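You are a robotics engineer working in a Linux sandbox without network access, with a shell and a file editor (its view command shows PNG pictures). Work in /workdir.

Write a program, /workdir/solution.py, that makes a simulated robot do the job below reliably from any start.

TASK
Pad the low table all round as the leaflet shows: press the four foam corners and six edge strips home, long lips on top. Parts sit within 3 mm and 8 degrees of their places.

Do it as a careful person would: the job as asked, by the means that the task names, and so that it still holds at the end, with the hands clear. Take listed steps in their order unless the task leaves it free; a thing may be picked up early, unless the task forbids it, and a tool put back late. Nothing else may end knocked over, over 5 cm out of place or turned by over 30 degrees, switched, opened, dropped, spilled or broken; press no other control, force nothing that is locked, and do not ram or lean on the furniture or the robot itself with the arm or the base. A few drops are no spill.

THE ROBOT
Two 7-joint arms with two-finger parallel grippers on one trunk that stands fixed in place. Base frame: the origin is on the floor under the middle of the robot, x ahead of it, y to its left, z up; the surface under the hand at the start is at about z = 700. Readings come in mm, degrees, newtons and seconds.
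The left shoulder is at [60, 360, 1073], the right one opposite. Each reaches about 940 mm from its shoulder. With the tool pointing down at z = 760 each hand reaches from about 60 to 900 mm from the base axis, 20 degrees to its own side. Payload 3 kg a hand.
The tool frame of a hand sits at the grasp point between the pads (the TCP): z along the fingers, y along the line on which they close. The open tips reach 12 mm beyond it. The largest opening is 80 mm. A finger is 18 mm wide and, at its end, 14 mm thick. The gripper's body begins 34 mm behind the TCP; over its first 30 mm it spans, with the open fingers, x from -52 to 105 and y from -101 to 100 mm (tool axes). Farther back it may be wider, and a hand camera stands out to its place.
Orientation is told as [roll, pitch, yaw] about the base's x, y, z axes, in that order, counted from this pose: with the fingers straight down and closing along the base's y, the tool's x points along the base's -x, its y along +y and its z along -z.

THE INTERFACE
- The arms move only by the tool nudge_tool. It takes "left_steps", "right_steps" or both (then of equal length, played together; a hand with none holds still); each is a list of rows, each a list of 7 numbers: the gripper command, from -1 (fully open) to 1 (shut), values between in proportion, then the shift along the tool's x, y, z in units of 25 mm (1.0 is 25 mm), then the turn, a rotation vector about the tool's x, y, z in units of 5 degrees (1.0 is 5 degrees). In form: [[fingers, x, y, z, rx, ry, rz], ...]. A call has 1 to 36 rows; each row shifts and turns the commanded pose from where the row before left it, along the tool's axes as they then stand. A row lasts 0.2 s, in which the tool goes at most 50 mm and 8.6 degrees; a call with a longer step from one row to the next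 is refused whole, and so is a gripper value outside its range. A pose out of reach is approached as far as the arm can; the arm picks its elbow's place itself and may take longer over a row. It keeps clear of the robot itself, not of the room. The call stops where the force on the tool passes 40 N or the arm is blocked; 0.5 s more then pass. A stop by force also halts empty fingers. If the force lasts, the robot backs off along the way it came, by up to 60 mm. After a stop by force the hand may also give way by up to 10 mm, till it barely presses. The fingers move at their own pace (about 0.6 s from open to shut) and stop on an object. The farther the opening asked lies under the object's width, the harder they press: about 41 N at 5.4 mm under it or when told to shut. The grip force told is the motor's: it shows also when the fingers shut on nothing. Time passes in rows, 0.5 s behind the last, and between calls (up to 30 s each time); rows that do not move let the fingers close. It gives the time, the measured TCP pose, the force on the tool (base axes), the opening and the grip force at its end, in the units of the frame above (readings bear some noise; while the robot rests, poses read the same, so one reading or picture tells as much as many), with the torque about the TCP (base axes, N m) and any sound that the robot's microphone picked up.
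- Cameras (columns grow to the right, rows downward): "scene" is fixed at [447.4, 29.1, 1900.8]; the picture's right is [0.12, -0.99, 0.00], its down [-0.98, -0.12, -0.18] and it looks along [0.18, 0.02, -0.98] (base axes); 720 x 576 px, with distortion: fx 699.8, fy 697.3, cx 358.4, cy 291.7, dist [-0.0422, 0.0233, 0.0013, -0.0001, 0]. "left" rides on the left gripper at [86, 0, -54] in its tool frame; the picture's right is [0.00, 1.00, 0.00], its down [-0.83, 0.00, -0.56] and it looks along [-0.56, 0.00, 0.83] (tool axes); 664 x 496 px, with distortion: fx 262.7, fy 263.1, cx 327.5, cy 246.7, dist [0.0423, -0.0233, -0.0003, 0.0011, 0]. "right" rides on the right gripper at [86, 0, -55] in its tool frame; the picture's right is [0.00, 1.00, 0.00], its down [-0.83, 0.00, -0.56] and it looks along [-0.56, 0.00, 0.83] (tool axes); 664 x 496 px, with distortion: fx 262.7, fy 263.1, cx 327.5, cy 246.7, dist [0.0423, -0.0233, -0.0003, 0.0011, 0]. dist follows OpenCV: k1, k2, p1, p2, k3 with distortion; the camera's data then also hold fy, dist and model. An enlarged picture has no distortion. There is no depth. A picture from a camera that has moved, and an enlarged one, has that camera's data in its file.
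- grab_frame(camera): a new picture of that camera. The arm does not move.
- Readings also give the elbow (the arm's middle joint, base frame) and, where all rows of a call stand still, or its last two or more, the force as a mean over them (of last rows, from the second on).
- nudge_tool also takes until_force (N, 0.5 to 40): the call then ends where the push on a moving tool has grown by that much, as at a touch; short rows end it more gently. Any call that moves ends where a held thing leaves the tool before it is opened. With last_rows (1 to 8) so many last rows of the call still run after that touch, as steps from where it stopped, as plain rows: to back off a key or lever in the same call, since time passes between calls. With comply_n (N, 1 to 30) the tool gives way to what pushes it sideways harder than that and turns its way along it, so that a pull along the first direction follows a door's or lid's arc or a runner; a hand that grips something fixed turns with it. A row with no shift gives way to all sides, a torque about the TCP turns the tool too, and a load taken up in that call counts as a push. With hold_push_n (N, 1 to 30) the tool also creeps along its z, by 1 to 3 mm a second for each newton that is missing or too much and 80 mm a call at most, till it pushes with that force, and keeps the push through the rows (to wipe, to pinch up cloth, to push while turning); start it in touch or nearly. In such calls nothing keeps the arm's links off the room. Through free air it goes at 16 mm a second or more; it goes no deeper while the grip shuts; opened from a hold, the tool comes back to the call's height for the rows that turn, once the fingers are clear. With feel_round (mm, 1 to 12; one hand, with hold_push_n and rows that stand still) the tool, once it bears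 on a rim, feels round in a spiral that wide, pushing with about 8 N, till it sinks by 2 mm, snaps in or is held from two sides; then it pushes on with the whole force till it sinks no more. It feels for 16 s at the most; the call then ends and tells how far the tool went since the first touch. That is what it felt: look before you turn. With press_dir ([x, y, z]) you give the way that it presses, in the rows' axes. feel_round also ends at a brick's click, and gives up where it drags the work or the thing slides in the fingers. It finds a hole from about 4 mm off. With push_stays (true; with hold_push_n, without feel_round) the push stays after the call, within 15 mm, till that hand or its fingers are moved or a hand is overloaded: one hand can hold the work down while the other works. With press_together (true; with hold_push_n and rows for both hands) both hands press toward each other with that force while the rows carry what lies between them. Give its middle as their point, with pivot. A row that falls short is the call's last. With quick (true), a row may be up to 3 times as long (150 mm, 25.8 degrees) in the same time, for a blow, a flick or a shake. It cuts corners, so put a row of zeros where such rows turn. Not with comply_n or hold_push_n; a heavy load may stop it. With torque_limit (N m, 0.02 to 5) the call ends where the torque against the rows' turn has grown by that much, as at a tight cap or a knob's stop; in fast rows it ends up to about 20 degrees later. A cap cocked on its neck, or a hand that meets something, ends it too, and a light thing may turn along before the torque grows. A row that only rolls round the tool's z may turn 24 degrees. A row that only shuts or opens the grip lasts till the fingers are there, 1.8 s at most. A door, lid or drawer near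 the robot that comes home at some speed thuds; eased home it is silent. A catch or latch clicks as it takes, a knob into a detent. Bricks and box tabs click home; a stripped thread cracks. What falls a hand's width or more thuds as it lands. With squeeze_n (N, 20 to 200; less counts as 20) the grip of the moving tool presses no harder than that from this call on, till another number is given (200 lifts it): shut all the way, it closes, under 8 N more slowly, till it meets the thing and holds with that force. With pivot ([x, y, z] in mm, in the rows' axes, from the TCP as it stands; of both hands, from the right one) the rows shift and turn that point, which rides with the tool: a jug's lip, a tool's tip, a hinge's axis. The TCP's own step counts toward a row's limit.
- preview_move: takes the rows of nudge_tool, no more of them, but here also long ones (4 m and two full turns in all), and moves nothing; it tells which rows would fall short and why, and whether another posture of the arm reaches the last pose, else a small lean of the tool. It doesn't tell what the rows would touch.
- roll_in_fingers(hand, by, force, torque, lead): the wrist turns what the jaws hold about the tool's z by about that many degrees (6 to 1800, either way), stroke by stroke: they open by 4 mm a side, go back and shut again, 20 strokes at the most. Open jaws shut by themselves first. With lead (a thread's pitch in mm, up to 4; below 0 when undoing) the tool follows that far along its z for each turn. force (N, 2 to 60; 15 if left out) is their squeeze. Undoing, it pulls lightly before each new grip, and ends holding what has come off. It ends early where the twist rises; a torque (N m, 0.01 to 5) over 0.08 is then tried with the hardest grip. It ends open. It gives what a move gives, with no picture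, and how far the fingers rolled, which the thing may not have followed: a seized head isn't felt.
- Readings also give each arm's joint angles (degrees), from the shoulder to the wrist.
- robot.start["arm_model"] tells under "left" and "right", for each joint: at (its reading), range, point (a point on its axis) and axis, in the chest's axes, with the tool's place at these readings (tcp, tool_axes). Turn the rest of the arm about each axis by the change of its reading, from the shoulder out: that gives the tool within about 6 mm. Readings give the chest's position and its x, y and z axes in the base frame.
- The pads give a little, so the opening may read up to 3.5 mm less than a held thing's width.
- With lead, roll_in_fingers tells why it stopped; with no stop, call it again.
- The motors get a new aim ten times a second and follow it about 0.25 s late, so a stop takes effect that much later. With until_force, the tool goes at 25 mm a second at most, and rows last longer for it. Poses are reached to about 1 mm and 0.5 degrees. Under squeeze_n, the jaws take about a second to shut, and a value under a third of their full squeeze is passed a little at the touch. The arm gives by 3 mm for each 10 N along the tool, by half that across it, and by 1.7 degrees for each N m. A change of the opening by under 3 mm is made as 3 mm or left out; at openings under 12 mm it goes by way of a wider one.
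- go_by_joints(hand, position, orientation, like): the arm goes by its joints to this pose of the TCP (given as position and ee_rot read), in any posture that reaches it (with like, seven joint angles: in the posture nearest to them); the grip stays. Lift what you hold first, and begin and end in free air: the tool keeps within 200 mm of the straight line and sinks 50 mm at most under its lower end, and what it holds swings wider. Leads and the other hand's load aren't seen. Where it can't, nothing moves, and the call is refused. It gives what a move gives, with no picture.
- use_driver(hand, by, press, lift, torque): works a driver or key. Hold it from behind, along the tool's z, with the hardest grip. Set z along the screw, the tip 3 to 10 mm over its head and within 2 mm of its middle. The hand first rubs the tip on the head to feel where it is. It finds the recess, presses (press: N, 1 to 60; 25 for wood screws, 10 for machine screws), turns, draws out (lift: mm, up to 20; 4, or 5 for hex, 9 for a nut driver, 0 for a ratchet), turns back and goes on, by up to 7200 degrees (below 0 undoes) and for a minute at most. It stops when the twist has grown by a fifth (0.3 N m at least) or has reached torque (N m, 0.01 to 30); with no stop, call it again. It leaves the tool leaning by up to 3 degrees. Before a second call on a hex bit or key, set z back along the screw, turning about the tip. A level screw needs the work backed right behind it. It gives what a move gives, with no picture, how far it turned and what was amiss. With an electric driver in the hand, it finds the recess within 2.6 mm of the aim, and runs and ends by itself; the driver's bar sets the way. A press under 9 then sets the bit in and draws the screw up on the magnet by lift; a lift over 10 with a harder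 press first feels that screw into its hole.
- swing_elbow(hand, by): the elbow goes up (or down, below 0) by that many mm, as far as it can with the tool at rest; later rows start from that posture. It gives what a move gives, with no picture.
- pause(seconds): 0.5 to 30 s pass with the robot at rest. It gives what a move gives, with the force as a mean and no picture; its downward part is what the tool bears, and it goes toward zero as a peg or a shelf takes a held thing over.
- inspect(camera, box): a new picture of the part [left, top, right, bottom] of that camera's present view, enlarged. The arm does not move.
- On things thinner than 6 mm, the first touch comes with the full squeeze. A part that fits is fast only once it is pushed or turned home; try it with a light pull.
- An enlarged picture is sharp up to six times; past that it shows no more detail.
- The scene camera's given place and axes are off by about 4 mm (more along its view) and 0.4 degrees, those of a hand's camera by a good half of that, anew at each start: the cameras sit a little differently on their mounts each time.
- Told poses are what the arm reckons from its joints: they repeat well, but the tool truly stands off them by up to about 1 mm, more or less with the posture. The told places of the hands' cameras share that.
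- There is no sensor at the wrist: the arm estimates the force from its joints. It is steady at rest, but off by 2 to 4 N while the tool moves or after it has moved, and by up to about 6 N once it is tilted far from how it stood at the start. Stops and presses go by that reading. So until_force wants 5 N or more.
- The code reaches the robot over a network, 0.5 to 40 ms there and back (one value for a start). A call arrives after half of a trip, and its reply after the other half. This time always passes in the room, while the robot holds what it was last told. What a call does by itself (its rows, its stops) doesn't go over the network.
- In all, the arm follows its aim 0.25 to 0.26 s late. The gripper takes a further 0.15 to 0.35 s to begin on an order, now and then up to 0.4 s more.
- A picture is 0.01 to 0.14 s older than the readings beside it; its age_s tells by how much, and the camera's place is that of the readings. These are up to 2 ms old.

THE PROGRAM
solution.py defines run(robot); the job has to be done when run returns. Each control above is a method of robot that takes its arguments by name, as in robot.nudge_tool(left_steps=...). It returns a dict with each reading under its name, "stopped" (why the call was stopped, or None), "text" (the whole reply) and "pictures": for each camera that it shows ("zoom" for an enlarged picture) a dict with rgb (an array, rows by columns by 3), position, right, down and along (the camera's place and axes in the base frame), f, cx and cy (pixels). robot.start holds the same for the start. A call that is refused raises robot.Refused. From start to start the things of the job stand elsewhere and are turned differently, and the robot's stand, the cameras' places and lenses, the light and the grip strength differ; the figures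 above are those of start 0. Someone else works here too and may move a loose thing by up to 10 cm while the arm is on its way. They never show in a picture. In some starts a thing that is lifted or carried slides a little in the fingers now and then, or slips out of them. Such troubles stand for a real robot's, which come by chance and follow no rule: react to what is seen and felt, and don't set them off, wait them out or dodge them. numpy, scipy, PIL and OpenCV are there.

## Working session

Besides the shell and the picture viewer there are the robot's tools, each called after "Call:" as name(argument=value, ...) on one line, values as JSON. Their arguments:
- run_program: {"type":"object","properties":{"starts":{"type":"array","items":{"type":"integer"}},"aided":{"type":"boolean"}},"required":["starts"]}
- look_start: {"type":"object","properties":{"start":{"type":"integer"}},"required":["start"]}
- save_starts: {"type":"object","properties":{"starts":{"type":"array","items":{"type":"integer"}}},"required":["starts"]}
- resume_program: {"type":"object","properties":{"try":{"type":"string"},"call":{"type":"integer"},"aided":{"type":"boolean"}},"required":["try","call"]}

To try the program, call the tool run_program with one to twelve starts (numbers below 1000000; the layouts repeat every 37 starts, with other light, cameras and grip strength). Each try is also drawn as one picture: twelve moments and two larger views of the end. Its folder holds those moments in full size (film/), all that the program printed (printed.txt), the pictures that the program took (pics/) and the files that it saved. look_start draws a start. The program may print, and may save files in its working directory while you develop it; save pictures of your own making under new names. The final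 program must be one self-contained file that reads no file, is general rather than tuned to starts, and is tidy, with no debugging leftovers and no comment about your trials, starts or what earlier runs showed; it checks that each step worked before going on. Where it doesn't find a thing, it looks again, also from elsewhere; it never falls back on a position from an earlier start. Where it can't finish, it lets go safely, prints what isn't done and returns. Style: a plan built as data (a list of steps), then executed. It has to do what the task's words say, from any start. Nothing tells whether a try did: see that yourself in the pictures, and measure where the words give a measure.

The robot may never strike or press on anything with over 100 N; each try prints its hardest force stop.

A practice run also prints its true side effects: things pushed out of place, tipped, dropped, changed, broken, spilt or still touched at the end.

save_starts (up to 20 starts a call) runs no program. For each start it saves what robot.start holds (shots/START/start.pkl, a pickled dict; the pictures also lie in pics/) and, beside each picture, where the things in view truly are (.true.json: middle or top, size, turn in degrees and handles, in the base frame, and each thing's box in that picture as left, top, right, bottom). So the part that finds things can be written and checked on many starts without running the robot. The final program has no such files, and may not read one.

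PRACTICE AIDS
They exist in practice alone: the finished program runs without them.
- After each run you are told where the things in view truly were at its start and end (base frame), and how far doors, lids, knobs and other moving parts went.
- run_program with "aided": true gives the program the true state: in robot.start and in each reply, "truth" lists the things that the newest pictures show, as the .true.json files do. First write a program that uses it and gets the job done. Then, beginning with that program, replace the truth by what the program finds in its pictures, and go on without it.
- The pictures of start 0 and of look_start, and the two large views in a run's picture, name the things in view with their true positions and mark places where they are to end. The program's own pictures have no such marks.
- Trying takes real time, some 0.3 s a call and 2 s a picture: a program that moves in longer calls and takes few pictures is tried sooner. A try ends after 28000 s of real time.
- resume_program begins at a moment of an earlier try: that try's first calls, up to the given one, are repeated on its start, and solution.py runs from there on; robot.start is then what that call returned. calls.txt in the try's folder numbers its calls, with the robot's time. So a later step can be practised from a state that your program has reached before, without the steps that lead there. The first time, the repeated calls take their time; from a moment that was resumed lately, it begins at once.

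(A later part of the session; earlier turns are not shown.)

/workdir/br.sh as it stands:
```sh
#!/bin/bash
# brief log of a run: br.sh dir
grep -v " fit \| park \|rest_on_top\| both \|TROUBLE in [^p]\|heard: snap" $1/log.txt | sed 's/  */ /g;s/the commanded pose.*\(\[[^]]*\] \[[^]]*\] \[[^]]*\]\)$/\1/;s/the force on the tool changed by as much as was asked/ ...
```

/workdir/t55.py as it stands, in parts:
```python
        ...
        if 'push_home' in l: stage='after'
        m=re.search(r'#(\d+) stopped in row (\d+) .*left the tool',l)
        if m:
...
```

```bash
cd /workdir; for s in 24 ; do echo == $s; W=150 ./br.sh runs/041_start$s | grep -v "push_home\|push_on\|take_places\|by joints\|recover\|search\|off_seat" | sed 's/ 0\.[0-9]* 0\.[0-9]* 0\.[0-9]* 0\.[0-9]* .*//;s/stopped in row//' | tail -105 | cut -c1-110; done
```

```text
== 24
 TROUBLE in pad the strip is not where it was
#855 t=1217 pad one strip second long side
 #855 choose left [510.9 57.5 869.7] grip 418 RELAY
 #860 examine True err [3.2 1.3 0.8] dyaw 0.6 tilt 119.0/150
 #868 close_on short [ 0. 0. -0.] [0.4 0.1 1.3]
#870 t=1252 set_down 
#870 t=1252 hand_over 
 #884 close_on short [ 0. 0. -0.] [-1.3 0.1 2.2]
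 #894  11 (right hand): touch; [] [0.1, 1.8, -1.5] [0.8, -1.3, 1.3]
 #897 choose left [526.4 28.1 871.6] grip 10 
 TROUBLE in pad the strip is not where it was
#920 t=1360 pad one strip second long side
 #920 choose left [612.8 8. 875.5] grip 328 RELAY
 #925 examine True err [3. 0.2 1.3] dyaw -0.1 tilt 86.9/177
 #938 close_on short [-0.1 0. -0. ] [-1.3 2. -0.8]
#940 t=1400 set_down 
#940 t=1400 hand_over 
 #957 close_on short [ 0.1 0. -0.1] [-0.6 -0.4 0.7]
 #967  13 (right hand): touch; [] [1.5, 2.9, -1.7] [-0.5, -1.1, -0.2]
 #970 choose left [601.2 28.3 875.5] grip 10 
 #976 examine True err [ 2.4 -0.9 2.3] dyaw -0.1 tilt 3.3/88
 #985 close_on short [-0. -0. 0.] [-0.5 0.5 -1.7]
 #1024  6 (left hand): touch; [] [0.9, 0.5, 0.5] [2.2, -1.6, 0.6]
#1046 t=1548 pad the other strip second long side
 #1046 choose left [510.7 53.6 870.1] grip 298 RELAY
 #1052 examine True err [2.9 1. 3. ] dyaw -0.1 tilt 86.5/174
 #1065 close_on short [-0.1 -0. -0. ] [ 0.7 1.4 -0.4]
#1067 t=1583 set_down 
#1067 t=1583 hand_over 
 #1087 close_on short [ 0. 0. -0.2] [ 0.1 -0.5 0.5]
 #1088  1 (right hand): the held thing left the tool; [] [0.5, -1.8, -1.4] [0.2, 1.1, 0.0]
 TROUBLE in pad the strip is not in the fingers
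#1117 t=1664 pad the other strip second long side
 #1117 choose left [551.4 28.5 865.8] grip 10 
 #1122 examine False err [ 0.3 -0.2 1.1] dyaw -0.0 tilt 86.9/173
 #1122 choose left [549.9 24.6 871.3] grip 299 RELAY
 #1127 examine True err [0.1 0. 1.1] dyaw 0.0 tilt 86.8/173
 #1139 close_on short [ 0.1 -0. 0. ] [-0.6 -0.6 0.8]
#1141 t=1716 set_down 
#1141 t=1716 hand_over 
 #1161 close_on short [ 0. -0. -0.] [-0.3 0.5 0.5]
 #1171  11 (right hand): touch; [] [-0.6, 0.9, -2.1] [0.6, 0.3, 1.4]
 #1174 choose left [526.8 26.4 870.9] grip 10 
 TROUBLE in pad the strip is not where it was
#1196 t=1819 pad the other strip second long side
 #1196 choose left [524.4 0.5 870.8] grip 298 RELAY
 #1201 examine True err [3.1 1.7 0.3] dyaw -0.1 tilt 87.5/175
 #1217 close_on short [-0.7 -0. -0. ] [ 0.4 1.5 -3.7]
#1219 t=1861 set_down 
#1219 t=1861 hand_over 
 #1236 close_on short [0. 0. 0.] [-0.4 -0.8 0.2]
 #1237  1 (right hand): the held thing left the tool; [] [1.0, -0.6, -2.1] [-0.1, -0.2, -0.9]
 #1246  4 (right hand): the held thing left the tool; [] [0.6, -1.5, -1.5] [-0.7, -0.2, -1.0]
 TROUBLE in pad  4 (right hand): the held thing left the tool; the commanded pose is now the measured one
#1269 t=1941 pad the other strip second long side
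 #1269 choose left [532.8 49.6 870.7] grip 298 RELAY
 #1274 examine True err [ 3.3 -1.8 -2.3] dyaw -0.2 tilt 87.9/177
 #1288 close_on short [ 0.3 -0. 0. ] [ 0.3 0.6 -2.2]
#1290 t=1981 set_down 
#1290 t=1981 hand_over 
 #1309 close_on short [0. 0. 0.] [-0.8 0.3 1.7]
 #1310  1 (right hand): the held thing left the tool; [] [1.3, -0.9, -1.7] [0.0, 0.7, 0.4]
 TROUBLE in pad the strip is not in the fingers
#1339 t=2055 pad the other strip second long side
 #1339 choose left [527.4 16.7 870.4] grip 298 RELAY
 #1344 examine True err [3.7 1.2 1.1] dyaw 0.1 tilt 87.7/174
 #1359 close_on short [ 0.2 -0. 0. ] [ 0.7 1.6 -0.4]
#1361 t=2097 set_down 
#1361 t=2097 hand_over 
 #1381 close_on short [ 0. 0. -0.3] [-1.3 -2.5 -0.1]
 #1382  1 (right hand): the held thing left the tool; ['heard: thud'] [0.2, 0.0, -1.8] [0.3, 0.4, -0.7]
 TROUBLE in pad the strip is not in the fingers
#1410 t=2174 pad the other strip second long side
 #1410 choose left [497. 17.5 869. ] grip 298 RELAY
 #1415 examine True err [3.5 2.3 1.1] dyaw -0.1 tilt 87.5/174
 #1431 close_on short [-0.1 -0. -0. ] [ 0. 0.4 -2.1]
#1433 t=2219 set_down 
#1433 t=2219 hand_over 
 #1453 close_on short [ 0. 0. -0.4] [ 1.1 0.8 -1.1]
 #1464  13 (right hand): touch; [] [0.6, 0.7, -0.3] [0.9, -1.6, 1.1]
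 #1467 choose left [525.6 29.9 871.4] grip 10 
 #1473 examine False err [ 1. -6.2 -11.3] dyaw 2.9 tilt 118.2/176
 #1473 choose left [524.3 28.4 877.6] grip 358 RELAY
 #1478 examine False err [16.1 9.2 -6.5] dyaw -0.3 tilt 65.0/176
 #1478 choose left [532.4 19.7 852.8] grip 208 RELAY
 #1483 examine False err [2.2 0.7 0. ] dyaw -0.3 tilt 87.8/176
 #1483 choose left [522.3 17.8 872.2] grip 328 RELAY
 #1488 examine True err [ 3. -1.3 -2.9] dyaw -0.3 tilt 87.3/176
 #1504 close_on short [-0.2 0. -0. ] [-0.3 0.2 -0.9]
#1506 t=2347 set_down 
#1506 t=2347 hand_over 
 #1523 close_on short [-0.1 -0.1 0.2] [-1.8 0.5 -0.2]
 #1533  12 (right hand): touch; [] [2.0, 2.3, 0.0] [0.1, 0.7, 1.1]
 #1536 choose left [525.6 29.9 871.4] grip 10 
 TROUBLE in pad the strip is not where it was
#1559 t=2449 pad the other strip second long side
 #1559 choose left [539.4 5.4 871.8] grip 298 RELAY
 #1564 examine True err [ 2.6 -1.4 -2.4] dyaw 0.3 tilt 87.6/177
 #1576 close_on short [-0.2 -0. -0. ] [ 2.1 0.6 -2.2]
#1578 t=2490 set_down 
#1578 t=2490 hand_over 
 #1594 close_on short [ 0. 0. -0.] [ 0.1 -1.4 1. ]
 #1595  1 (right hand): the held thing left the tool; ['heard: thud'] [-0.3, 0.7, -0.1] [-0.7, 0.1, 0.7]
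 TROUBLE in pad the strip is not in the fingers
#1608 t=2533 withdraw
```

```bash
cd /workdir && wc -l src/* && cat mk.sh && cat hook.py && cat res.py && ls runs | tail -15
```

```text
   78 src/a_geometry.py
  136 src/b_arms.py
  148 src/c_body.py
  115 src/d_things.py
  237 src/e_sight.py
   41 src/ee_search.py
   91 src/f_routes.py
  170 src/g_grips.py
  253 src/h_choices.py
   93 src/i_room.py
  657 src/j_job.py
 2019 total
#!/bin/bash
# usage: mk.sh [extra files]  -> lib.py from src, solution.py = lib + extras
cd /workdir; cat src/*.py > lib.py; cat lib.py "$@" > solution.py; python3 -c "import ast;ast.parse(open('solution.py').read())"


# ---- dev hooks
import pickle, traceback
np.set_printoptions(precision=1, suppress=True, linewidth=220)
LOG = open('log.txt', 'w'); REC = []; JOB = []
def log(*a): print(*[np.round(x, 2) if isinstance(x, (float, np.floating)) else x for x in a], file=LOG, flush=True)
def six(p):
    t = untwist(p); return np.r_[t[:3], np.degrees(t[3:])]
def nameof(c): return None if c is None else getattr(c, 'name', 'table')
def truth_of(b, thing):
    c = [t for t in b.reading.get('truth', []) if thing.kind in t['name'] and 'size' in t and ('foam' in t['name'] or thing.kind == 'table')]
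    if not c: return ''
    p = apply(thing.place, (0, 0, -67.2) if thing.kind == 'table' else (0, 0, 0))
    t = min(c, key=lambda t: np.linalg.norm(t['centre'] - p))
    yaw = heading(thing.place[:, 1 if thing.kind != 'table' else 0])
    return f"err {(p - t['centre']) @ thing.place[:3, :3]} dyaw {(yaw - t['yaw'] + 90) % 180 - 90:.1f} tilt {np.degrees(np.arccos(thing.place[2, 2])):.1f}/{t['tilt']}"
_call = Body.call
def call(self, control, **k):
    self.n = getattr(self, 'n', 0) + 1
    r = _call(self, control, **k)
    heard = [l for l in r['text'].splitlines() if l.startswith('heard')]
    if control == 'go_by_joints': log(f'    #{self.n} by joints', np.array(r[k['hand'] + '_joint angles']), r['time'])
    if r['stopped'] or heard: log(f'    #{self.n}', (r['stopped'] or '')[:110], heard, r['left_ft_force'], r['right_ft_force'])
    return r
Body.call = call
_look = Room.look
def look(self, hand):
    v = _look(self, hand); v.n = self.body.n
    REC.append(dict(n=v.n, hand=hand.name, reading={k: x for k, x in self.body.reading.items() if k not in ('pictures', 'text')},
                    things=[(t.kind, t.pose, nameof(t.carrier), t.grip and (t.grip.pose, t.grip.width, t.grip.opening)) for t in self.things],
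                    cams={h.name: (c.pose, c.cast) for h, c in self.cameras.items()}, asked={h.name: h.asked for h in self.body.hands}, home=JOB[0].home if JOB else None))
    return v
Room.look = look
_fit = fit; LAST = [None]; SHARES = []
def fit(*a, **k):
    LAST[0] = _fit(*a, **k); SHARES.append(LAST[0][0]); return LAST[0]
_refit = Room.refit
def refit(self, thing, views, *a, **k):
    p = thing.pose; ok = _refit(self, thing, views, *a, **k)
    log(f'  #{self.body.n} fit', thing.kind, nameof(thing.carrier), 'ok' if ok else 'FAIL', f'{LAST[0][0]:.2f} {LAST[0][1]}', 'moved', six(inverse(p) @ thing.pose), truth_of(self.body, thing),
        f'open {thing.carrier.opening:.1f} {thing.carrier.read("gripper_force"):.1f}N gap {finger_gap(thing):.1f}' if isinstance(thing.carrier, Hand) else '')
    return ok
Room.refit = refit
def trace(name, after=None):
    f = getattr(Job, name)
    def g(self, *a, **k):
        if not JOB: JOB.append(self)
        if not after: log(f'#{getattr(self.body, "n", 0)} t={self.body.reading["time"]:.0f}', name, *[getattr(x, 'name', '') for x in a])
        try: r = f(self, *a, **k)
        except Trouble as e: log('  TROUBLE in', name, str(e)[:150]); raise
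        if after: log(f'  #{self.body.n}', name, *after(self, r, *a))
        return r
    setattr(Job, name, g)
for n in ('survey', 'search', 'bring_within_reach', 'put_table_back', 'look_over', 'pad', 'recover', 'withdraw', 'park', 'set_down', 'press', 'take_off', 'draw_back', 'hand_over', 'move_table', 'carry_table'): trace(n)
trace('survey', lambda j, r: [six(c.pose) for c in j.room.cameras.values()] + [len(j.loose), j.table.pose[:3, 3], truth_of(j.body, j.table)])
trace('choose', lambda j, r, s: r and [r[0].name, r[1].pose[:3, 3], 'grip', (GRIPS[s.kind] + HOLDS[s.kind]).index(r[2]), 'RELAY' * int(r[3])] or ['NONE'])
trace('take_places', lambda j, r, w, p, s: ['block', s.blocks.index(r[0]), truth_of(j.body, j.table)])
trace('examine', lambda j, r, h, g, grip: [r[1], truth_of(j.body, g), *SHARES[-2 * len(ROLLS[g.kind]):]])
trace('both', lambda j, r, *a: [h.force for h in j.hands] + [truth_of(j.body, j.table)])
trace('push_home', lambda j, r, h, goal, way, free: [j.snapped, 'past', (h.pose - goal)[:3, 3] @ way, 'F', h.force @ way, h.force, 'hold', j.block[0].force, 'curve', *CURVE])
trace('off_seat', lambda j, r, g, s: [r, truth_of(j.body, j.table)])
trace('close_on', lambda j, r, h, g, grip, near: ['short', (grip.pose @ r)[:3, 3], h.force])
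trace('push_on', lambda j, r, g, s, v, a: ['aside', a])
trace('rest_on_top', lambda j, r, h, goal: ['dz', (h.pose - goal)[:3, 3] @ j.table.pose[:3, 2], h.force - r])
CURVE = []; _push = Job.push_home
def push_home(self, hand, goal, way, free):
    CURVE.clear(); go = hand.go
    def g(*a, **k):
        r = go(*a, **k); CURVE.append(f'{(hand.pose - goal)[:3, 3] @ way:.0f}:{(free - hand.force) @ way:.0f}' + (f'/{hand.read("ft_torque")[2]:.1f}' if (free - hand.force) @ way > 9 else '')); return r
    hand.go = g
    try: return _push(self, hand, goal, way, free)
    finally: del hand.go
Job.push_home = push_home
_run = run
def run(robot):
    try: _run(robot)
    except Exception: log(traceback.format_exc()); raise
    finally: pickle.dump(REC, open('rec.pkl', 'wb'))
"""usage: res.py run look script  -> solution.py that restores the job's state at that look and runs script's test(job)"""
import sys, pickle, base64, subprocess, re
run, n, script = sys.argv[1], int(sys.argv[2]), sys.argv[3]
R = {r['n']: r for r in pickle.load(open(f'runs/{run}/rec.pkl', 'rb'))}
r = R[max(k for k in R if k <= n)]
first = next(iter(R.values()))['reading']
state = dict(r, reading=None, model=first['arm_model'], n=n)
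def plain(x):
    import numpy as np
    if isinstance(x, np.ndarray): return ('A', x.tolist())
    if isinstance(x, np.generic): return x.item()
    if isinstance(x, dict): return {k: plain(v) for k, v in x.items()}
    if isinstance(x, (list, tuple)): return [plain(v) for v in x]
    return x
open('restore.py', 'w').write(f'''
def unplain(x):
    if isinstance(x, tuple): return np.array(x[1])
    if isinstance(x, dict): return {{k: unplain(v) for k, v in x.items()}}
    if isinstance(x, list): return [unplain(v) for v in x]
    return x
STATE = unplain({plain(state)!r})
def restored(robot):
    robot.start['arm_model'] = STATE['model']
    job = Job(robot); room = job.room; H = {{h.name: h for h in job.hands}}; T = STATE['things']; job.body.n = STATE['n']
    JOB.append(job)
    for k, (p, c) in STATE['cams'].items(): room.cameras[H[k]].pose, room.cameras[H[k]].cast = p, c
    room.table = Thing('table', T[0][1])
    room.guards = [Thing(k, p, {{'table': room.table, **H}}.get(c), w and (Grip(*(w + [w[1] + 14])[:3], 0) if isinstance(w, list) else Grip(inverse(p), w, 0))) for k, p, c, w in T[2:] if k != 'leaflet']
    room.fixtures = [Thing(k, p) for k, p, c, w in T[2:] if k == 'leaflet']
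    for g in room.carried_by(room.table): job.filled[min(job.seats, key=lambda s: gap(s.pose, g.pose)[0])] = g
    job.home = STATE.get('home', room.table.pose)
    for h in job.hands:
        held = room.carried_by(h)
        h.asked = STATE['asked'][h.name] if 'asked' in STATE else held[0].width - 6.5 if held else h.opening
        h.squeezing = bool(held)
    return job
def run(robot):
    try: test(restored(robot))
    except Exception: log(traceback.format_exc()); raise
    finally: pickle.dump(REC, open('rec.pkl', 'wb'))
''')
subprocess.run(['./mk.sh', 'hook.py', 'restore.py', script])
041_start10
041_start12
041_start16
041_start17
041_start2
041_start24
041_start25
041_start27
041_start30
041_start31
041_start32
041_start8
042_start12
043_start12
044_start8
```

```bash
cd /workdir && cat src/j_job.py
```

```text
# ---------------------------------------------------------------- the job

# Places for the left hand's camera (mirrored for the right one), with the hand's yaw and pitch.
LOOKOUTS = [((600, 350, 1220), 0, 24), ((740, 480, 1130), -80, 14), ((520, 250, 1200), -50, 40),
            ((480, 430, 1120), -30, 5)]
LIP_OVER = {"strip": 18.0, "corner": 23.0}  # how far out the long lip lies over the top, the short one not yet under it
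FIRMEST_PUSH = 30.0
ATTEMPTS = 7  # for each step of the plan
PLAIN = {"strip": 0.96, "corner": 0.8}  # the share of its outline that fits when it is plain how a guard lies
HOOKED = 8.0  # this near to its seat a guard hangs on the edge by itself


def lookout(hand, eye, yaw, pitch):
    side = hand.arm.side
    return shift(*np.multiply(eye, (1, side, 1))) @ turn("z", yaw * side) @ turn("y", pitch) @ FINGERS_DOWN @ shift(-86, 0, 54)


class Job:
    def __init__(self, robot):
        self.body = Body(robot)
        self.hands = self.body.hands
        self.room = Room(self.body)
        self.seats = leaflet()
        self.filled = {}
        self.hooked = {}
        self.vain_presses = 0
        self.worker = None
        self.block = None
        self.home = None

    @property
    def table(self):
        return self.room.table

    @property
    def loose(self):
        return self.room.carried_by(None)

    @property
    def held(self):
        return next((guard for guard in self.room.guards if guard.carrier in self.hands), None)

    @property
    def open_seats(self):
        return [seat for seat in self.seats if seat not in self.filled]

    # ---- getting about

    def check(self, arrived):
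        if not arrived:
            raise Trouble(self.body.last_stop)

    def move(self, hand, *poses, **options):
        self.check(hand.go(*poses, **options))

    def try_travel(self, hand, goal):
        """Takes the hand to the goal if there is a free way, and tells whether there was."""
        cruise = self.table.pose[2, 3] + 95 if self.table else BENCH + 400
        way = plan_route(hand, goal, cruise, self.room.things)
        if way is not None:
            self.check(hand.follow(way))
        return way is not None

    def travel(self, hand, goal):
        for in_the_way in (self.body.other(hand), hand):
            if self.try_travel(hand, goal):
                return
            self.park(in_the_way)
        if not self.try_travel(hand, goal):
            raise Trouble(f"the {hand.name} hand has no free way")

    def park(self, hand):
        """Takes the hand out to its own side, with the elbow up."""
        side = hand.arm.side
        goal = shift(560, 500 * side, 1080) @ turn("z", -65 * side) @ FINGERS_DOWN
        if not self.try_travel(hand, goal):
            self.move(hand, raised(hand.pose, np.clip(goal[2, 3] - hand.pose[2, 3], 0, 180)))
        joints = hand.arm.reach(goal)[0][0]
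        if np.abs(hand.joints - joints).max() > np.radians(25):
            self.check(hand.go_by_joints(goal, joints))

    # ---- looking round

    def look_round(self, places):
        """Takes pictures from one lookout after the other until the table and all guards are found."""
        views = []
        for place in places:
            for hand in self.hands:
                hand.asked = hand.asked if self.room.carried_by(hand) else 80
                self.travel(hand, lookout(hand, *place))
            views += [self.room.look(hand) for hand in self.hands]
            yield views

    def survey(self):
        for views in self.look_round(LOOKOUTS):
            for view in views[-2:]:
                view.learn_cast()
            if self.room.find_table(views):
                break
        else:
            raise Trouble("the table is nowhere to be seen")
        views = views + [self.align(hand) for hand in self.hands]
        mounts = {camera: (0.3,) * 6 for camera in self.room.cameras.values()}
        fit({self.table: (10, 10, 10, 4, 4, 4), **mounts}, views, self.room.things)
        self.home = self.table.pose
        self.room.find_guards(views)
        fit({**{thing: (5, 5, 5, 1.5, 1.5, 3) for thing in [self.table, *self.loose]}, **mounts}, views, self.room.things, (4, 2))
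        if any(map(self.room.missing, WANTED)):
            self.search()
        self.room.turn_strips_alike()
        self.room.keep_off_leaflet()

    def align(self, hand):
        """Shows the camera its own open fingers against the table's top."""
        for pose in backdrop_poses(hand, self.table)[:3]:
            self.travel(hand, pose)
            view = self.room.look(hand)
            aligned = align_camera(view)
            self.park(hand)
            if aligned:
                return view
            view.camera.pose = shift()
        raise Trouble(f"the {hand.name} camera does not see its own fingers")

    def search(self):
        """Finds the table and the loose guards anew."""
        for views in self.look_round(LOOKOUTS):
            if self.room.find_table(views):
                for guard in self.loose:
                    if not self.room.refit(guard, views, (3, 3, 3, 1, 1, 3), (6, 3, 2)):
                        self.room.guards.remove(guard)
                self.room.find_guards(views)
                if not any(map(self.room.missing, WANTED)):
                    return

    # ---- carrying the table

    def carry_table(self, goal):
        """Lifts the table between both hands and sets it down at the goal."""
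        poses = best_bearing(self.hands, self.table.pose, goal, self.filled, self.room.fixtures)[1]
        if poses is None:
            raise Trouble("the hands cannot carry the table there")
        for hand, pose in zip(self.hands, poses):
            hand.asked = 70
            self.travel(hand, raised(backed_off(pose, 20), 70))
        self.follow_table([self.room.look(hand) for hand in self.hands], 8)
        for hand, pose in zip(self.hands, poses):
            self.move(hand, backed_off(pose, 20), step=8, until_force=12)
        unloaded = [hand.force for hand in self.hands]
        try:
            self.both([backed_off(pose, -1.5) for pose in poses], step=3)
            if min((hand.force - free) @ outward(hand.pose) for hand, free in zip(self.hands, unloaded)) < 4:
                raise Trouble("the hands have not met the table's edges")
            self.lift_across(goal)
        finally:
            for hand in self.hands:
                self.move(hand, backed_off(hand.pose, 25), step=3)
            for hand in self.hands:
                self.move(hand, raised(hand.pose, 35), step=5, until_force=6)
                self.move(hand, raised(hand.pose, 95))
        self.follow_table([self.room.look(hand) for hand in self.hands], 30)

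    def lift_across(self, goal):
        before, level = self.table.pose, self.hands[0].pose[2, 3]
        try:
            self.both([raised(hand.pose, 55) for hand in self.hands], step=5)
            self.table.pose = goal
            self.both([goal @ inverse(before) @ hand.pose for hand in self.hands], step=8, pivot=before)
        finally:
            down = level - 16 - self.hands[0].pose[2, 3]
            self.both([raised(hand.pose, down) for hand in self.hands], step=4)

    def both(self, goals, step, pivot=shift()):
        """Moves both hands at once to their goals, turning about the pivot."""
        count = int(np.ceil(max(gap(hand.pose, goal)[0] for hand, goal in zip(self.hands, goals)) / step))
        ways = {hand: [between(pivot, goal @ inverse(hand.pose) @ pivot, (k + 1) / count) @ inverse(pivot) @ hand.pose
                       for k in range(count)] for hand, goal in zip(self.hands, goals)}
        self.check(self.body.play(ways))
        if max(gap(hand.pose, goal)[0] for hand, goal in zip(self.hands, goals)) > 10:
            raise Trouble("the hands have fallen short")

    def move_table(self, asides):
        """Carries the table to where the work goes best, and tells whether that is a new place."""
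        guards = [guard for guard in self.loose if not self.room.on_top(guard.pose)]
        goal = best_work_place(self.hands, self.open_seats, guards, self.table, self.room.fixtures, asides)
        elsewhere = max(gap(goal, self.table.pose)) > 1
        if elsewhere:
            self.carry_table(goal)
        return elsewhere

    def bring_within_reach(self):
        sides = [guard.pose[1, 3] for guard in self.loose]
        off_centre = 0.4 * (min(sides) + max(sides)) - self.table.pose[1, 3]
        self.move_table([off_centre * (abs(off_centre) > 25)])

    def put_table_back(self):
        if not self.open_seats and out_of_place(self.table.pose, self.home):
            yaw = wrap(heading(self.home[:, 0]) - heading(self.table.pose[:, 0]))
            self.carry_table(moved(self.table.pose, (self.home - self.table.pose)[:3, 3] * (1, 1, 0), yaw))
            if out_of_place(self.table.pose, self.home):
                raise Trouble("the table is not back in its place")

    # ---- taking a guard

    def choose(self, seat):
        """The hand, the guard and the grip for this seat, and whether the guard is set down on the way; or None."""
        fixed = [thing for thing in self.room.things if thing not in self.loose]
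        now = {(hand, guard): rate_pick(hand, guard, self.room.things) + RELAY * (not self.room.on_top(guard.pose))
               for hand, guard in itertools.product(self.hands, self.loose)}
        later = {pair: rate_pick(*pair, fixed) for pair in now}
        cost, *choice = share_out(self.hands, self.open_seats, self.loose, self.table, self.room.fixtures,
                                  lambda each, *pair: (now if each is seat else later)[pair])[0]
        if cost < OUT_OF_QUESTION:
            return choice
        for guard in self.loose:
            if guard.kind == seat.kind and all(np.isinf(now[hand, guard]).all() for hand in self.hands):
                found = best_hold(self.hands, guard, self.table, self.room.things)
                if found:
                    return found[0], guard, found[1], True
        return None

    def close_ups(self, hand, guard, grip):
        """Pictures of the guard from the camera's side of the grip, and then from the opposite side."""
        tool, strip = guard.pose @ grip.pose, guard.kind == "strip"
        options = list(itertools.product((70, 35, 0) if strip else [0], (0, 20, -20), (0, 25)))
        reached = False
        for yaw in heading(tool[:, 1]) + np.array([-90, 90]):
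            poses = [shift(*guard.pose[:3, 3] + 145 * UP) @ turn("z", yaw) @ shift(-beyond) @ turn("x", lean)
                     @ turn("y", pitch) @ FINGERS_DOWN for beyond, lean, pitch in options]
            poses = [pose for pose, cost in zip(poses, ease(hand, poses, self.room.things, 80)[1]) if cost < 0.7]
            if poses and self.try_travel(hand, poses[0]):
                reached = True
                yield self.room.look(hand)
        if not reached:
            yield self.room.look(hand)

    def examine(self, hand, guard, grip):
        """Looks at the guard until it is plain how it lies; returns a picture, and whether it lies as was thought."""
        self.travel(hand, raised(guard.pose @ grip.pose, 135))
        views, found = [], []
        for view in self.close_ups(hand, guard, grip):
            views.append(view)
            fits = self.room.identify(guard.kind, guard.pose, [view], instead_of=guard)
            found += fits
            if fits and fits[0][0] > PLAIN[guard.kind] and all(fits[0][0] > share + 0.08 for share, _ in fits[1:]):
                break
        if not found:
            self.room.guards.remove(guard)
            raise Trouble(f"the {guard.kind} is not where it was")
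        before = guard.pose
        guard.pose = max(found, key=lambda each: each[0] + 0.04 * (gap(each[1].pose, before)[1] < 25))[1].pose
        return views[0], gap(guard.pose, before)[1] < 25

    def fetch(self, seat):
        """Lifts a guard for this seat; returns it, and whether it has to be set down on the way."""
        for _ in range(6):
            choice = self.choose(seat)
            if choice:
                hand, guard, grip, relayed = choice
                hand.asked = grip.opening
                view, as_thought = self.examine(hand, guard, grip)
                if as_thought:
                    self.pick(hand, guard, grip, view)
                    return guard, relayed
            elif not (any(guard.kind == seat.kind for guard in self.loose) and self.move_table((-45, 45, -100, 100, -170, 170))):
                break
        raise Trouble(f"no {seat.kind} can be brought there")

    def pick(self, hand, guard, grip, view):
        if gap(hand.pose, guard.pose @ grip.pose)[1] > 45:
            self.travel(hand, raised(guard.pose @ grip.pose, 135))
        self.move(hand, raised(guard.pose @ grip.pose, 135), raised(guard.pose @ grip.pose, 35))
        if not self.room.refit(guard, [view, self.room.look(hand)], (8, 8, 8, 1.5, 1.5, 6)):
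            self.room.guards.remove(guard)
            raise Trouble(f"the {guard.kind} is not where it was")
        in_hand = self.close_on(hand, guard, grip, raised(guard.pose @ grip.pose, 22))
        guard.carrier, guard.pose, guard.grip, guard.missed = hand, in_hand, grip, []
        self.move(hand, raised(hand.pose, 20), step=5)
        self.move(hand, raised(hand.pose, 70))
        self.feel_grip(guard)

    def close_on(self, hand, guard, grip, near):
        """Sets the fingers round the guard, as deep as they get without pressing on anything, and shuts them."""
        goal = guard.place @ grip.pose
        hand.go(near, step=5, until_force=10)
        free = hand.force
        if hand.go(goal, step=5, until_force=10):
            hand.settle(goal, until_force=10)
        if np.linalg.norm(hand.force - free) > 6:
            hand.give_way(free)
            hand.go(hand.pose @ shift(z=-1.5))
        short = (inverse(hand.pose) @ goal)[:3, 3]
        if np.hypot(*short[:2]) > 2 + short[2] / 2 or short[2] > (4 if grip in GRIPS[guard.kind] else 14):
            hand.go(near, step=5)
            guard.missed.append(grip)
            raise Trouble(f"the fingers do not get round the {guard.kind}")
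        hand.squeeze_to(grip.width - SQUEEZE[guard.kind])
        return shift(z=short[2]) @ inverse(grip.pose)

    def hand_over(self, guard, others):
        """Gives a guard to the other hand, which takes it by the long lip."""
        giver, taker = guard.carrier, self.body.other(guard.carrier)
        cost, meeting, grip = plan_handover(giver, guard.grip, guard.kind, self.table, others)
        if np.isinf(cost):
            raise Trouble(f"the {guard.kind} cannot be turned upright")
        taker.asked = grip.opening
        self.park(taker)
        self.travel(giver, meeting @ inverse(guard.pose))
        self.check_grip(guard, self.room.look(giver))
        self.travel(taker, guard.place @ grip.pose @ shift(z=-STAND_OFF))
        views = [self.room.look(taker)]
        self.move(taker, guard.place @ grip.pose @ shift(z=-50), step=12)
< truncated lines 315-337 >
...shift(z=-20)
        self.move(hand, clear, raised(clear, HOVER - 20), step=10)

    def set_down(self, guard):
        """Stands the guard on the table's top, so that it can be taken from there to the next seat."""
        spots = np.array(spots_on(self.table, guard.kind))
        others = [thing for thing in self.room.things if thing is not guard]
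        if np.isinf(rate_spots(guard.carrier, spots, guard.kind, inverse(guard.pose), others)).all():
            self.hand_over(guard, others)
        hand = guard.carrier
        cost = rate_spots(hand, spots, guard.kind, inverse(guard.pose), others)
        spots, cost = spots[np.isfinite(cost)], cost[np.isfinite(cost)]
        if not len(spots):
            raise Trouble(f"there is no room to set the {guard.kind} down")
        seat = next(seat for seat in self.open_seats if seat.kind == guard.kind)
        cost += rate_onward(self.hands, spots, seat, self.table, self.room.fixtures, others)
        cost += [(gap(guard.place, spot)[1] / 150) ** 2 for spot in spots]
        spot = spots[cost.argmin()]
        self.travel(hand, raised(spot @ inverse(guard.pose), 45))
        self.check_grip(guard, self.room.look(hand))
        goal = spot @ inverse(guard.pose)
        self.move(hand, raised(goal, 12), step=10)
        hand.go(raised(goal, -14), step=2, until_force=6)
        hand.go(raised(hand.pose, 1.5))
        self.let_go(guard, None, spot, wider=12)

    # ---- pressing it on

    def aim(self, guard, seat, out, up):
        return seat.at(self.table, out, up) @ inverse(guard.pose)

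    def best_block(self, hand, blocks, other_postures):
        things = [thing for thing in self.room.things if thing.carrier not in self.hands]
        cost = rate_blocks(hand, blocks, other_postures, self.table, things).max(axis=0)
        if not np.isfinite(cost.min()):
            raise Trouble(f"there is no room for the {hand.name} hand at the table's edge")
        return blocks[cost.argmin()]

    def take_places(self, worker, poses, seat):
        """Brings the working hand to the last of its poses, and the other hand over the opposite edge."""
        backer = self.body.other(worker)
        block = self.best_block(backer, seat.blocks, worker.arm.reach(poses)[0])
        backer.asked = block.opening
        places = [(backer, block.at(self.table, 8, HOVER)), (worker, poses[-1])]
        for first, second in (places, places[::-1]):
            self.travel(*first)
            if self.try_travel(*second):
                break
            self.park(first[0])
        else:
            raise Trouble("the hands are in each other's way")
        return block, self.look_with_both(worker, 20)

    def look_with_both(self, worker, within):
        """Finds the table and what the working hand holds; returns that hand's picture."""
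        views = [self.room.look(self.body.other(worker)), self.room.look(worker)]
        for guard in self.room.carried_by(worker):
            self.check_grip(guard, views[1])
        self.follow_table(views, within)
        return views[1]

    def start_backing(self, hand, block):
        """Sets the fingers behind the edge, so that the table cannot slide away from a push."""
        self.block = hand, block
        self.move(hand, block.at(self.table, 8, 35))
        self.move(hand, block.at(self.table, 8), block.at(self.table, 2), step=5, until_force=10)
        hand.settle(block.at(self.table))

    def stop_backing(self):
        (hand, block), self.block = self.block, None
        self.move(hand, shift(*8 * self.table.pose[:3, :3] @ block.outward) @ hand.pose, step=4)
        self.move(hand, raised(hand.pose, HOVER))

    def follow_table(self, views, within):
        before = self.table.pose
        if not self.room.find_table(views) or gap(before, self.table.pose)[0] > within:
            raise Trouble("the table is not where it was")

    def look_at_seat(self, guard, seat, views):
        """Adds a picture to those taken on the way to the seat, and corrects the grip and the table's pose."""
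        views.append(self.room.look(guard.carrier))
        self.check_grip(guard, views[-1])
        if not self.room.refit(self.table, views, (4, 4, 1.5, 0.5, 0.5, 1.5), focus=seat.at(self.table)[:3, 3]):
            raise Trouble("the table has moved")

    def line_up(self, guard, seat, view):
        """Brings the long lip over the table's top, correcting by a picture at each stop."""
        hand, outside, views = guard.carrier, OUTSIDE[seat.kind], [view]
        for out, high in ((outside, True), (outside, False), (outside - 11, False), (LIP_OVER[seat.kind], False)):
            if finger_gap(guard) < -3.5:
                raise Trouble(f"the {seat.kind} has tipped in the fingers")
            pose = self.aim(guard, seat, out, 25 if high else max(2.5, 1.5 - finger_gap(guard)))
            self.move(hand, pose, step=12 if high else 5, until_force=10)
            if not high:
                hand.settle(pose, until_force=10)
            self.look_at_seat(guard, seat, views)

    def rest_on_top(self, hand, goal):
        """Lowers the long lip until it bears lightly on the table's top."""
        free, up = hand.force, self.table.pose[:3, 2]
        hand.go(goal, step=1, until_force=10)
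        for _ in range(5):
            if (hand.force - free) @ up > 4.5:
                break
            hand.go(shift(*-up) @ hand.pose)
        hand.go(shift(*0.3 * max((hand.force - free) @ up - 3.5, 0) * up) @ hand.pose)
        return free

    def push_home(self, hand, goal, way, free):
        """Pushes to the goal and on, until a snap is heard or the push is firm."""
        hand.go(shift(*((goal - hand.pose)[:3, 3] @ way - 9) * way) @ hand.pose, step=1.5, until_force=12)
        for _ in range(32):
            far = (hand.pose - goal)[:3, 3] @ way > 18
            if self.snapped or far or hand.lost_hold() or (free - hand.force) @ way > FIRMEST_PUSH:
                break
            hand.go(shift(*1.5 * way) @ hand.pose, step=0.8)
        hand.give_way(free)

    @property
    def snapped(self):
        """Whether a guard has been heard to snap on, and not to pop off again."""
        return "snap" in next((sound for sound in self.body.sounds[::-1] if "snap" in sound or "pop" in sound), "")

    def bring_to(self, seat):
        """Brings a guard, firmly held, over the seat; returns it, the other hand's block and a picture."""
        for _ in range(4):
            guard, relayed = self.fetch(seat)
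            if not relayed:
                seat.tried.append((guard.carrier, guard.grip))
                stops = ((0, 0), (OUTSIDE[seat.kind], 0), (OUTSIDE[seat.kind], HOVER))
                block, view = self.take_places(guard.carrier, [self.aim(guard, seat, *stop) for stop in stops], seat)
                if not slid(guard):
                    return guard, block, view
            self.set_down(guard)
        raise Trouble(f"the {seat.kind} keeps sliding in the fingers")

    def push_on(self, guard, seat, view, aside):
        hand, (way, along) = guard.carrier, seat.at(self.table)[:3, :2].T
        self.line_up(guard, seat, view)
        free = self.rest_on_top(hand, shift(*aside * along) @ self.aim(guard, seat, LIP_OVER[seat.kind], 0))
        self.push_home(hand, self.aim(guard, seat, 0, 0), way, free)

    def off_seat(self, guard, seat):
        return apply(inverse(seat.at(self.table)), guard.place[:3, 3])

    def hangs(self, guard, seat):
        return np.linalg.norm(self.off_seat(guard, seat)) < HOOKED

    def draw_back(self, guard, seat):
        """Draws the guard off the edge; returns a picture taken from there."""
        hand, way = guard.carrier, seat.at(self.table)[:3, 0]
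        hand.go(shift(*((self.aim(guard, seat, OUTSIDE[seat.kind], 0) - hand.pose)[:3, 3] @ way) * way) @ hand.pose, step=3)
        return self.look_with_both(hand, 80)

    def offer(self, seat):
        """Pushes a guard onto the table's edge and lets go of it."""
        guard, block, view = self.bring_to(seat)
        hand, aside = guard.carrier, 0.0
        self.body.sounds.clear()
        for _ in range(3):
            self.start_backing(self.body.other(hand), block)
            try:
                self.push_on(guard, seat, view, aside)
            except Trouble as trouble:
                print(f"{seat.name}: {trouble}")
            if self.snapped or hand.lost_hold():
                break
            self.stop_backing()
            self.look_with_both(hand, 80)
            depth, along, _ = self.off_seat(guard, seat)
            if seat.neighbour and depth > -3:
                aside += seat.neighbour * np.clip(-seat.neighbour * along, 2, 5)
            elif self.hangs(guard, seat):
                break
            elif seat.kind == "strip":
                aside -= np.clip(along, -4, 4)
            view = self.draw_back(guard, seat)
            if self.hangs(guard, seat):
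                break
            if slid(guard):
                raise Trouble(f"the {seat.kind} has slid in the fingers")
        else:
            raise Trouble(f"the {seat.kind} does not go onto the edge")
        self.hooked[seat], self.worker, self.vain_presses = guard, hand, 0
        self.let_go(guard, self.table, inverse(self.table.pose) @ guard.place)
        self.note_snap(seat)
        if seat in self.hooked:
            self.find_hooked(seat, [self.room.look(hand)])

    def note_snap(self, seat):
        if self.snapped:
            self.filled[seat] = self.hooked.pop(seat)
            self.filled[seat].pose = seat.pose

    def find_hooked(self, seat, views):
        if not self.room.refit(self.hooked[seat], views, (6, 4, 3, 4, 8, 4)):
            self.room.guards.remove(self.hooked.pop(seat))
            raise Trouble(f"the {seat.kind} has come off the edge")

    def press(self, seat, hand):
        """Presses a guard that hangs on the edge home with the empty fingers."""
        presses = blocks_behind(seat.kind, seat.pose, table_with(Thing("table", shift()), [*seat.earlier, seat]))
        if self.block:
            self.stop_backing()
        press = self.best_block(hand, presses, [self.body.other(hand).joints])
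        hand.asked = press.opening
        block, view = self.take_places(hand, [press.at(self.table), press.at(self.table, 20, HOVER)], seat)
        self.find_hooked(seat, [view])
        self.start_backing(self.body.other(hand), block)
        self.move(hand, press.at(self.table, 20, 35))
        self.move(hand, press.at(self.table, 20), step=5, until_force=10)
        way = seat.at(self.table)[:3, 0]
        self.push_home(hand, press.at(self.table, -1.2), way, hand.force)
        self.note_snap(seat)
        self.move(hand, shift(*-10 * way) @ hand.pose, step=4)
        self.move(hand, raised(hand.pose, HOVER))
        if seat in self.hooked:
            self.vain_presses += 1
            raise Trouble(f"the {seat.kind} has not snapped on")

    def take_off(self, seat, hand):
        """Takes back a guard that hangs on the edge but does not snap on, and stands it on the table's top."""
        guard = self.hooked[seat]
        hand.asked = guard.grip.opening
        self.take_places(hand, [guard.place @ guard.grip.pose, raised(guard.place @ guard.grip.pose, HOVER)], seat)
        self.move(hand, raised(guard.place @ guard.grip.pose, 40))
        self.find_hooked(seat, [self.room.look(hand)])
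        in_hand = self.close_on(hand, guard, guard.grip, raised(guard.place @ guard.grip.pose, 22))
        guard.carrier, guard.pose = hand, in_hand
        del self.hooked[seat]
        self.draw_back(guard, seat)
        if self.hangs(guard, seat):
            self.hooked[seat], self.vain_presses = guard, 0
            self.let_go(guard, self.table, inverse(self.table.pose) @ guard.place)
        else:
            self.set_down(guard)

    def pad(self, seat):
        for hand in self.hands:
            if abs(np.degrees(hand.joints[2])) > 35 and not self.room.carried_by(hand):
                self.park(hand)
        if seat in self.hooked and self.vain_presses:
            self.take_off(seat, self.worker)
        if seat not in self.filled and seat not in self.hooked:
            self.offer(seat)
        if seat in self.hooked:
            self.press(seat, self.worker)
        if self.block:
            self.stop_backing()
        self.look_with_both(self.worker, 40)

    def look_over(self):
        """Makes sure that every guard still sits on its seat."""
        unseen = self.seats
        for views in self.look_round(LOOKOUTS):
            self.follow_table(views, 40)
            unseen = [seat for seat in unseen if not self.room.refit(self.filled[seat], views, (1,) * 6, (3, 2))]
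            if not unseen:
                return
        raise Trouble("not seen in place: " + ", ".join(seat.name for seat in unseen))

    # ---- ending a step that went wrong, and the job

    def free_hands(self):
        if self.block:
            self.stop_backing()
        for hand in self.hands:
            if hand.lost_hold():
                hand.open_to(80)
                self.room.guards = [guard for guard in self.room.guards if guard.carrier is not hand]
        if self.held:
            self.set_down(self.held)

    def recover(self):
        self.free_hands()
        if self.table:
            self.search()

    def lay_on_top(self):
        """Lays a guard that cannot be stood upright on the table's top as it is held."""
        guard = self.held
        if guard:
            hand = guard.carrier
            over_middle = shift(*(self.table.pose - guard.place)[:3, 3]) @ hand.pose
            self.travel(hand, raised(over_middle, 120))
            hand.go(raised(over_middle, 15), step=5, until_force=6)
            self.let_go(guard, None, guard.place)

    def give_up(self):
        for step in (self.free_hands, self.lay_on_top, self.withdraw):
            try:
                step()
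            except Trouble as trouble:
                print(f"while giving up: {trouble}")

    def withdraw(self):
        for hand in self.hands:
            self.park(hand)


def run(robot):
    job = Job(robot)
    plan = [("find the table and the guards", job.survey, ()),
            ("bring the table within reach", job.bring_within_reach, ()),
            *((f"press on {seat.name}", job.pad, (seat,)) for seat in job.seats),
            ("put the table back", job.put_table_back, ()),
            ("look the padding over", job.look_over, ()),
            ("take the hands away", job.withdraw, ())]
    for number, (what, step, arguments) in enumerate(plan):
        for attempt in range(ATTEMPTS):
            try:
                if attempt:
                    job.recover()
                step(*arguments)
                break
            except Trouble as trouble:
                print(f"{what}: {trouble}")
        else:
            job.give_up()
            print("Not done:", "; ".join(what for what, *_ in plan[number:]))
            return
```

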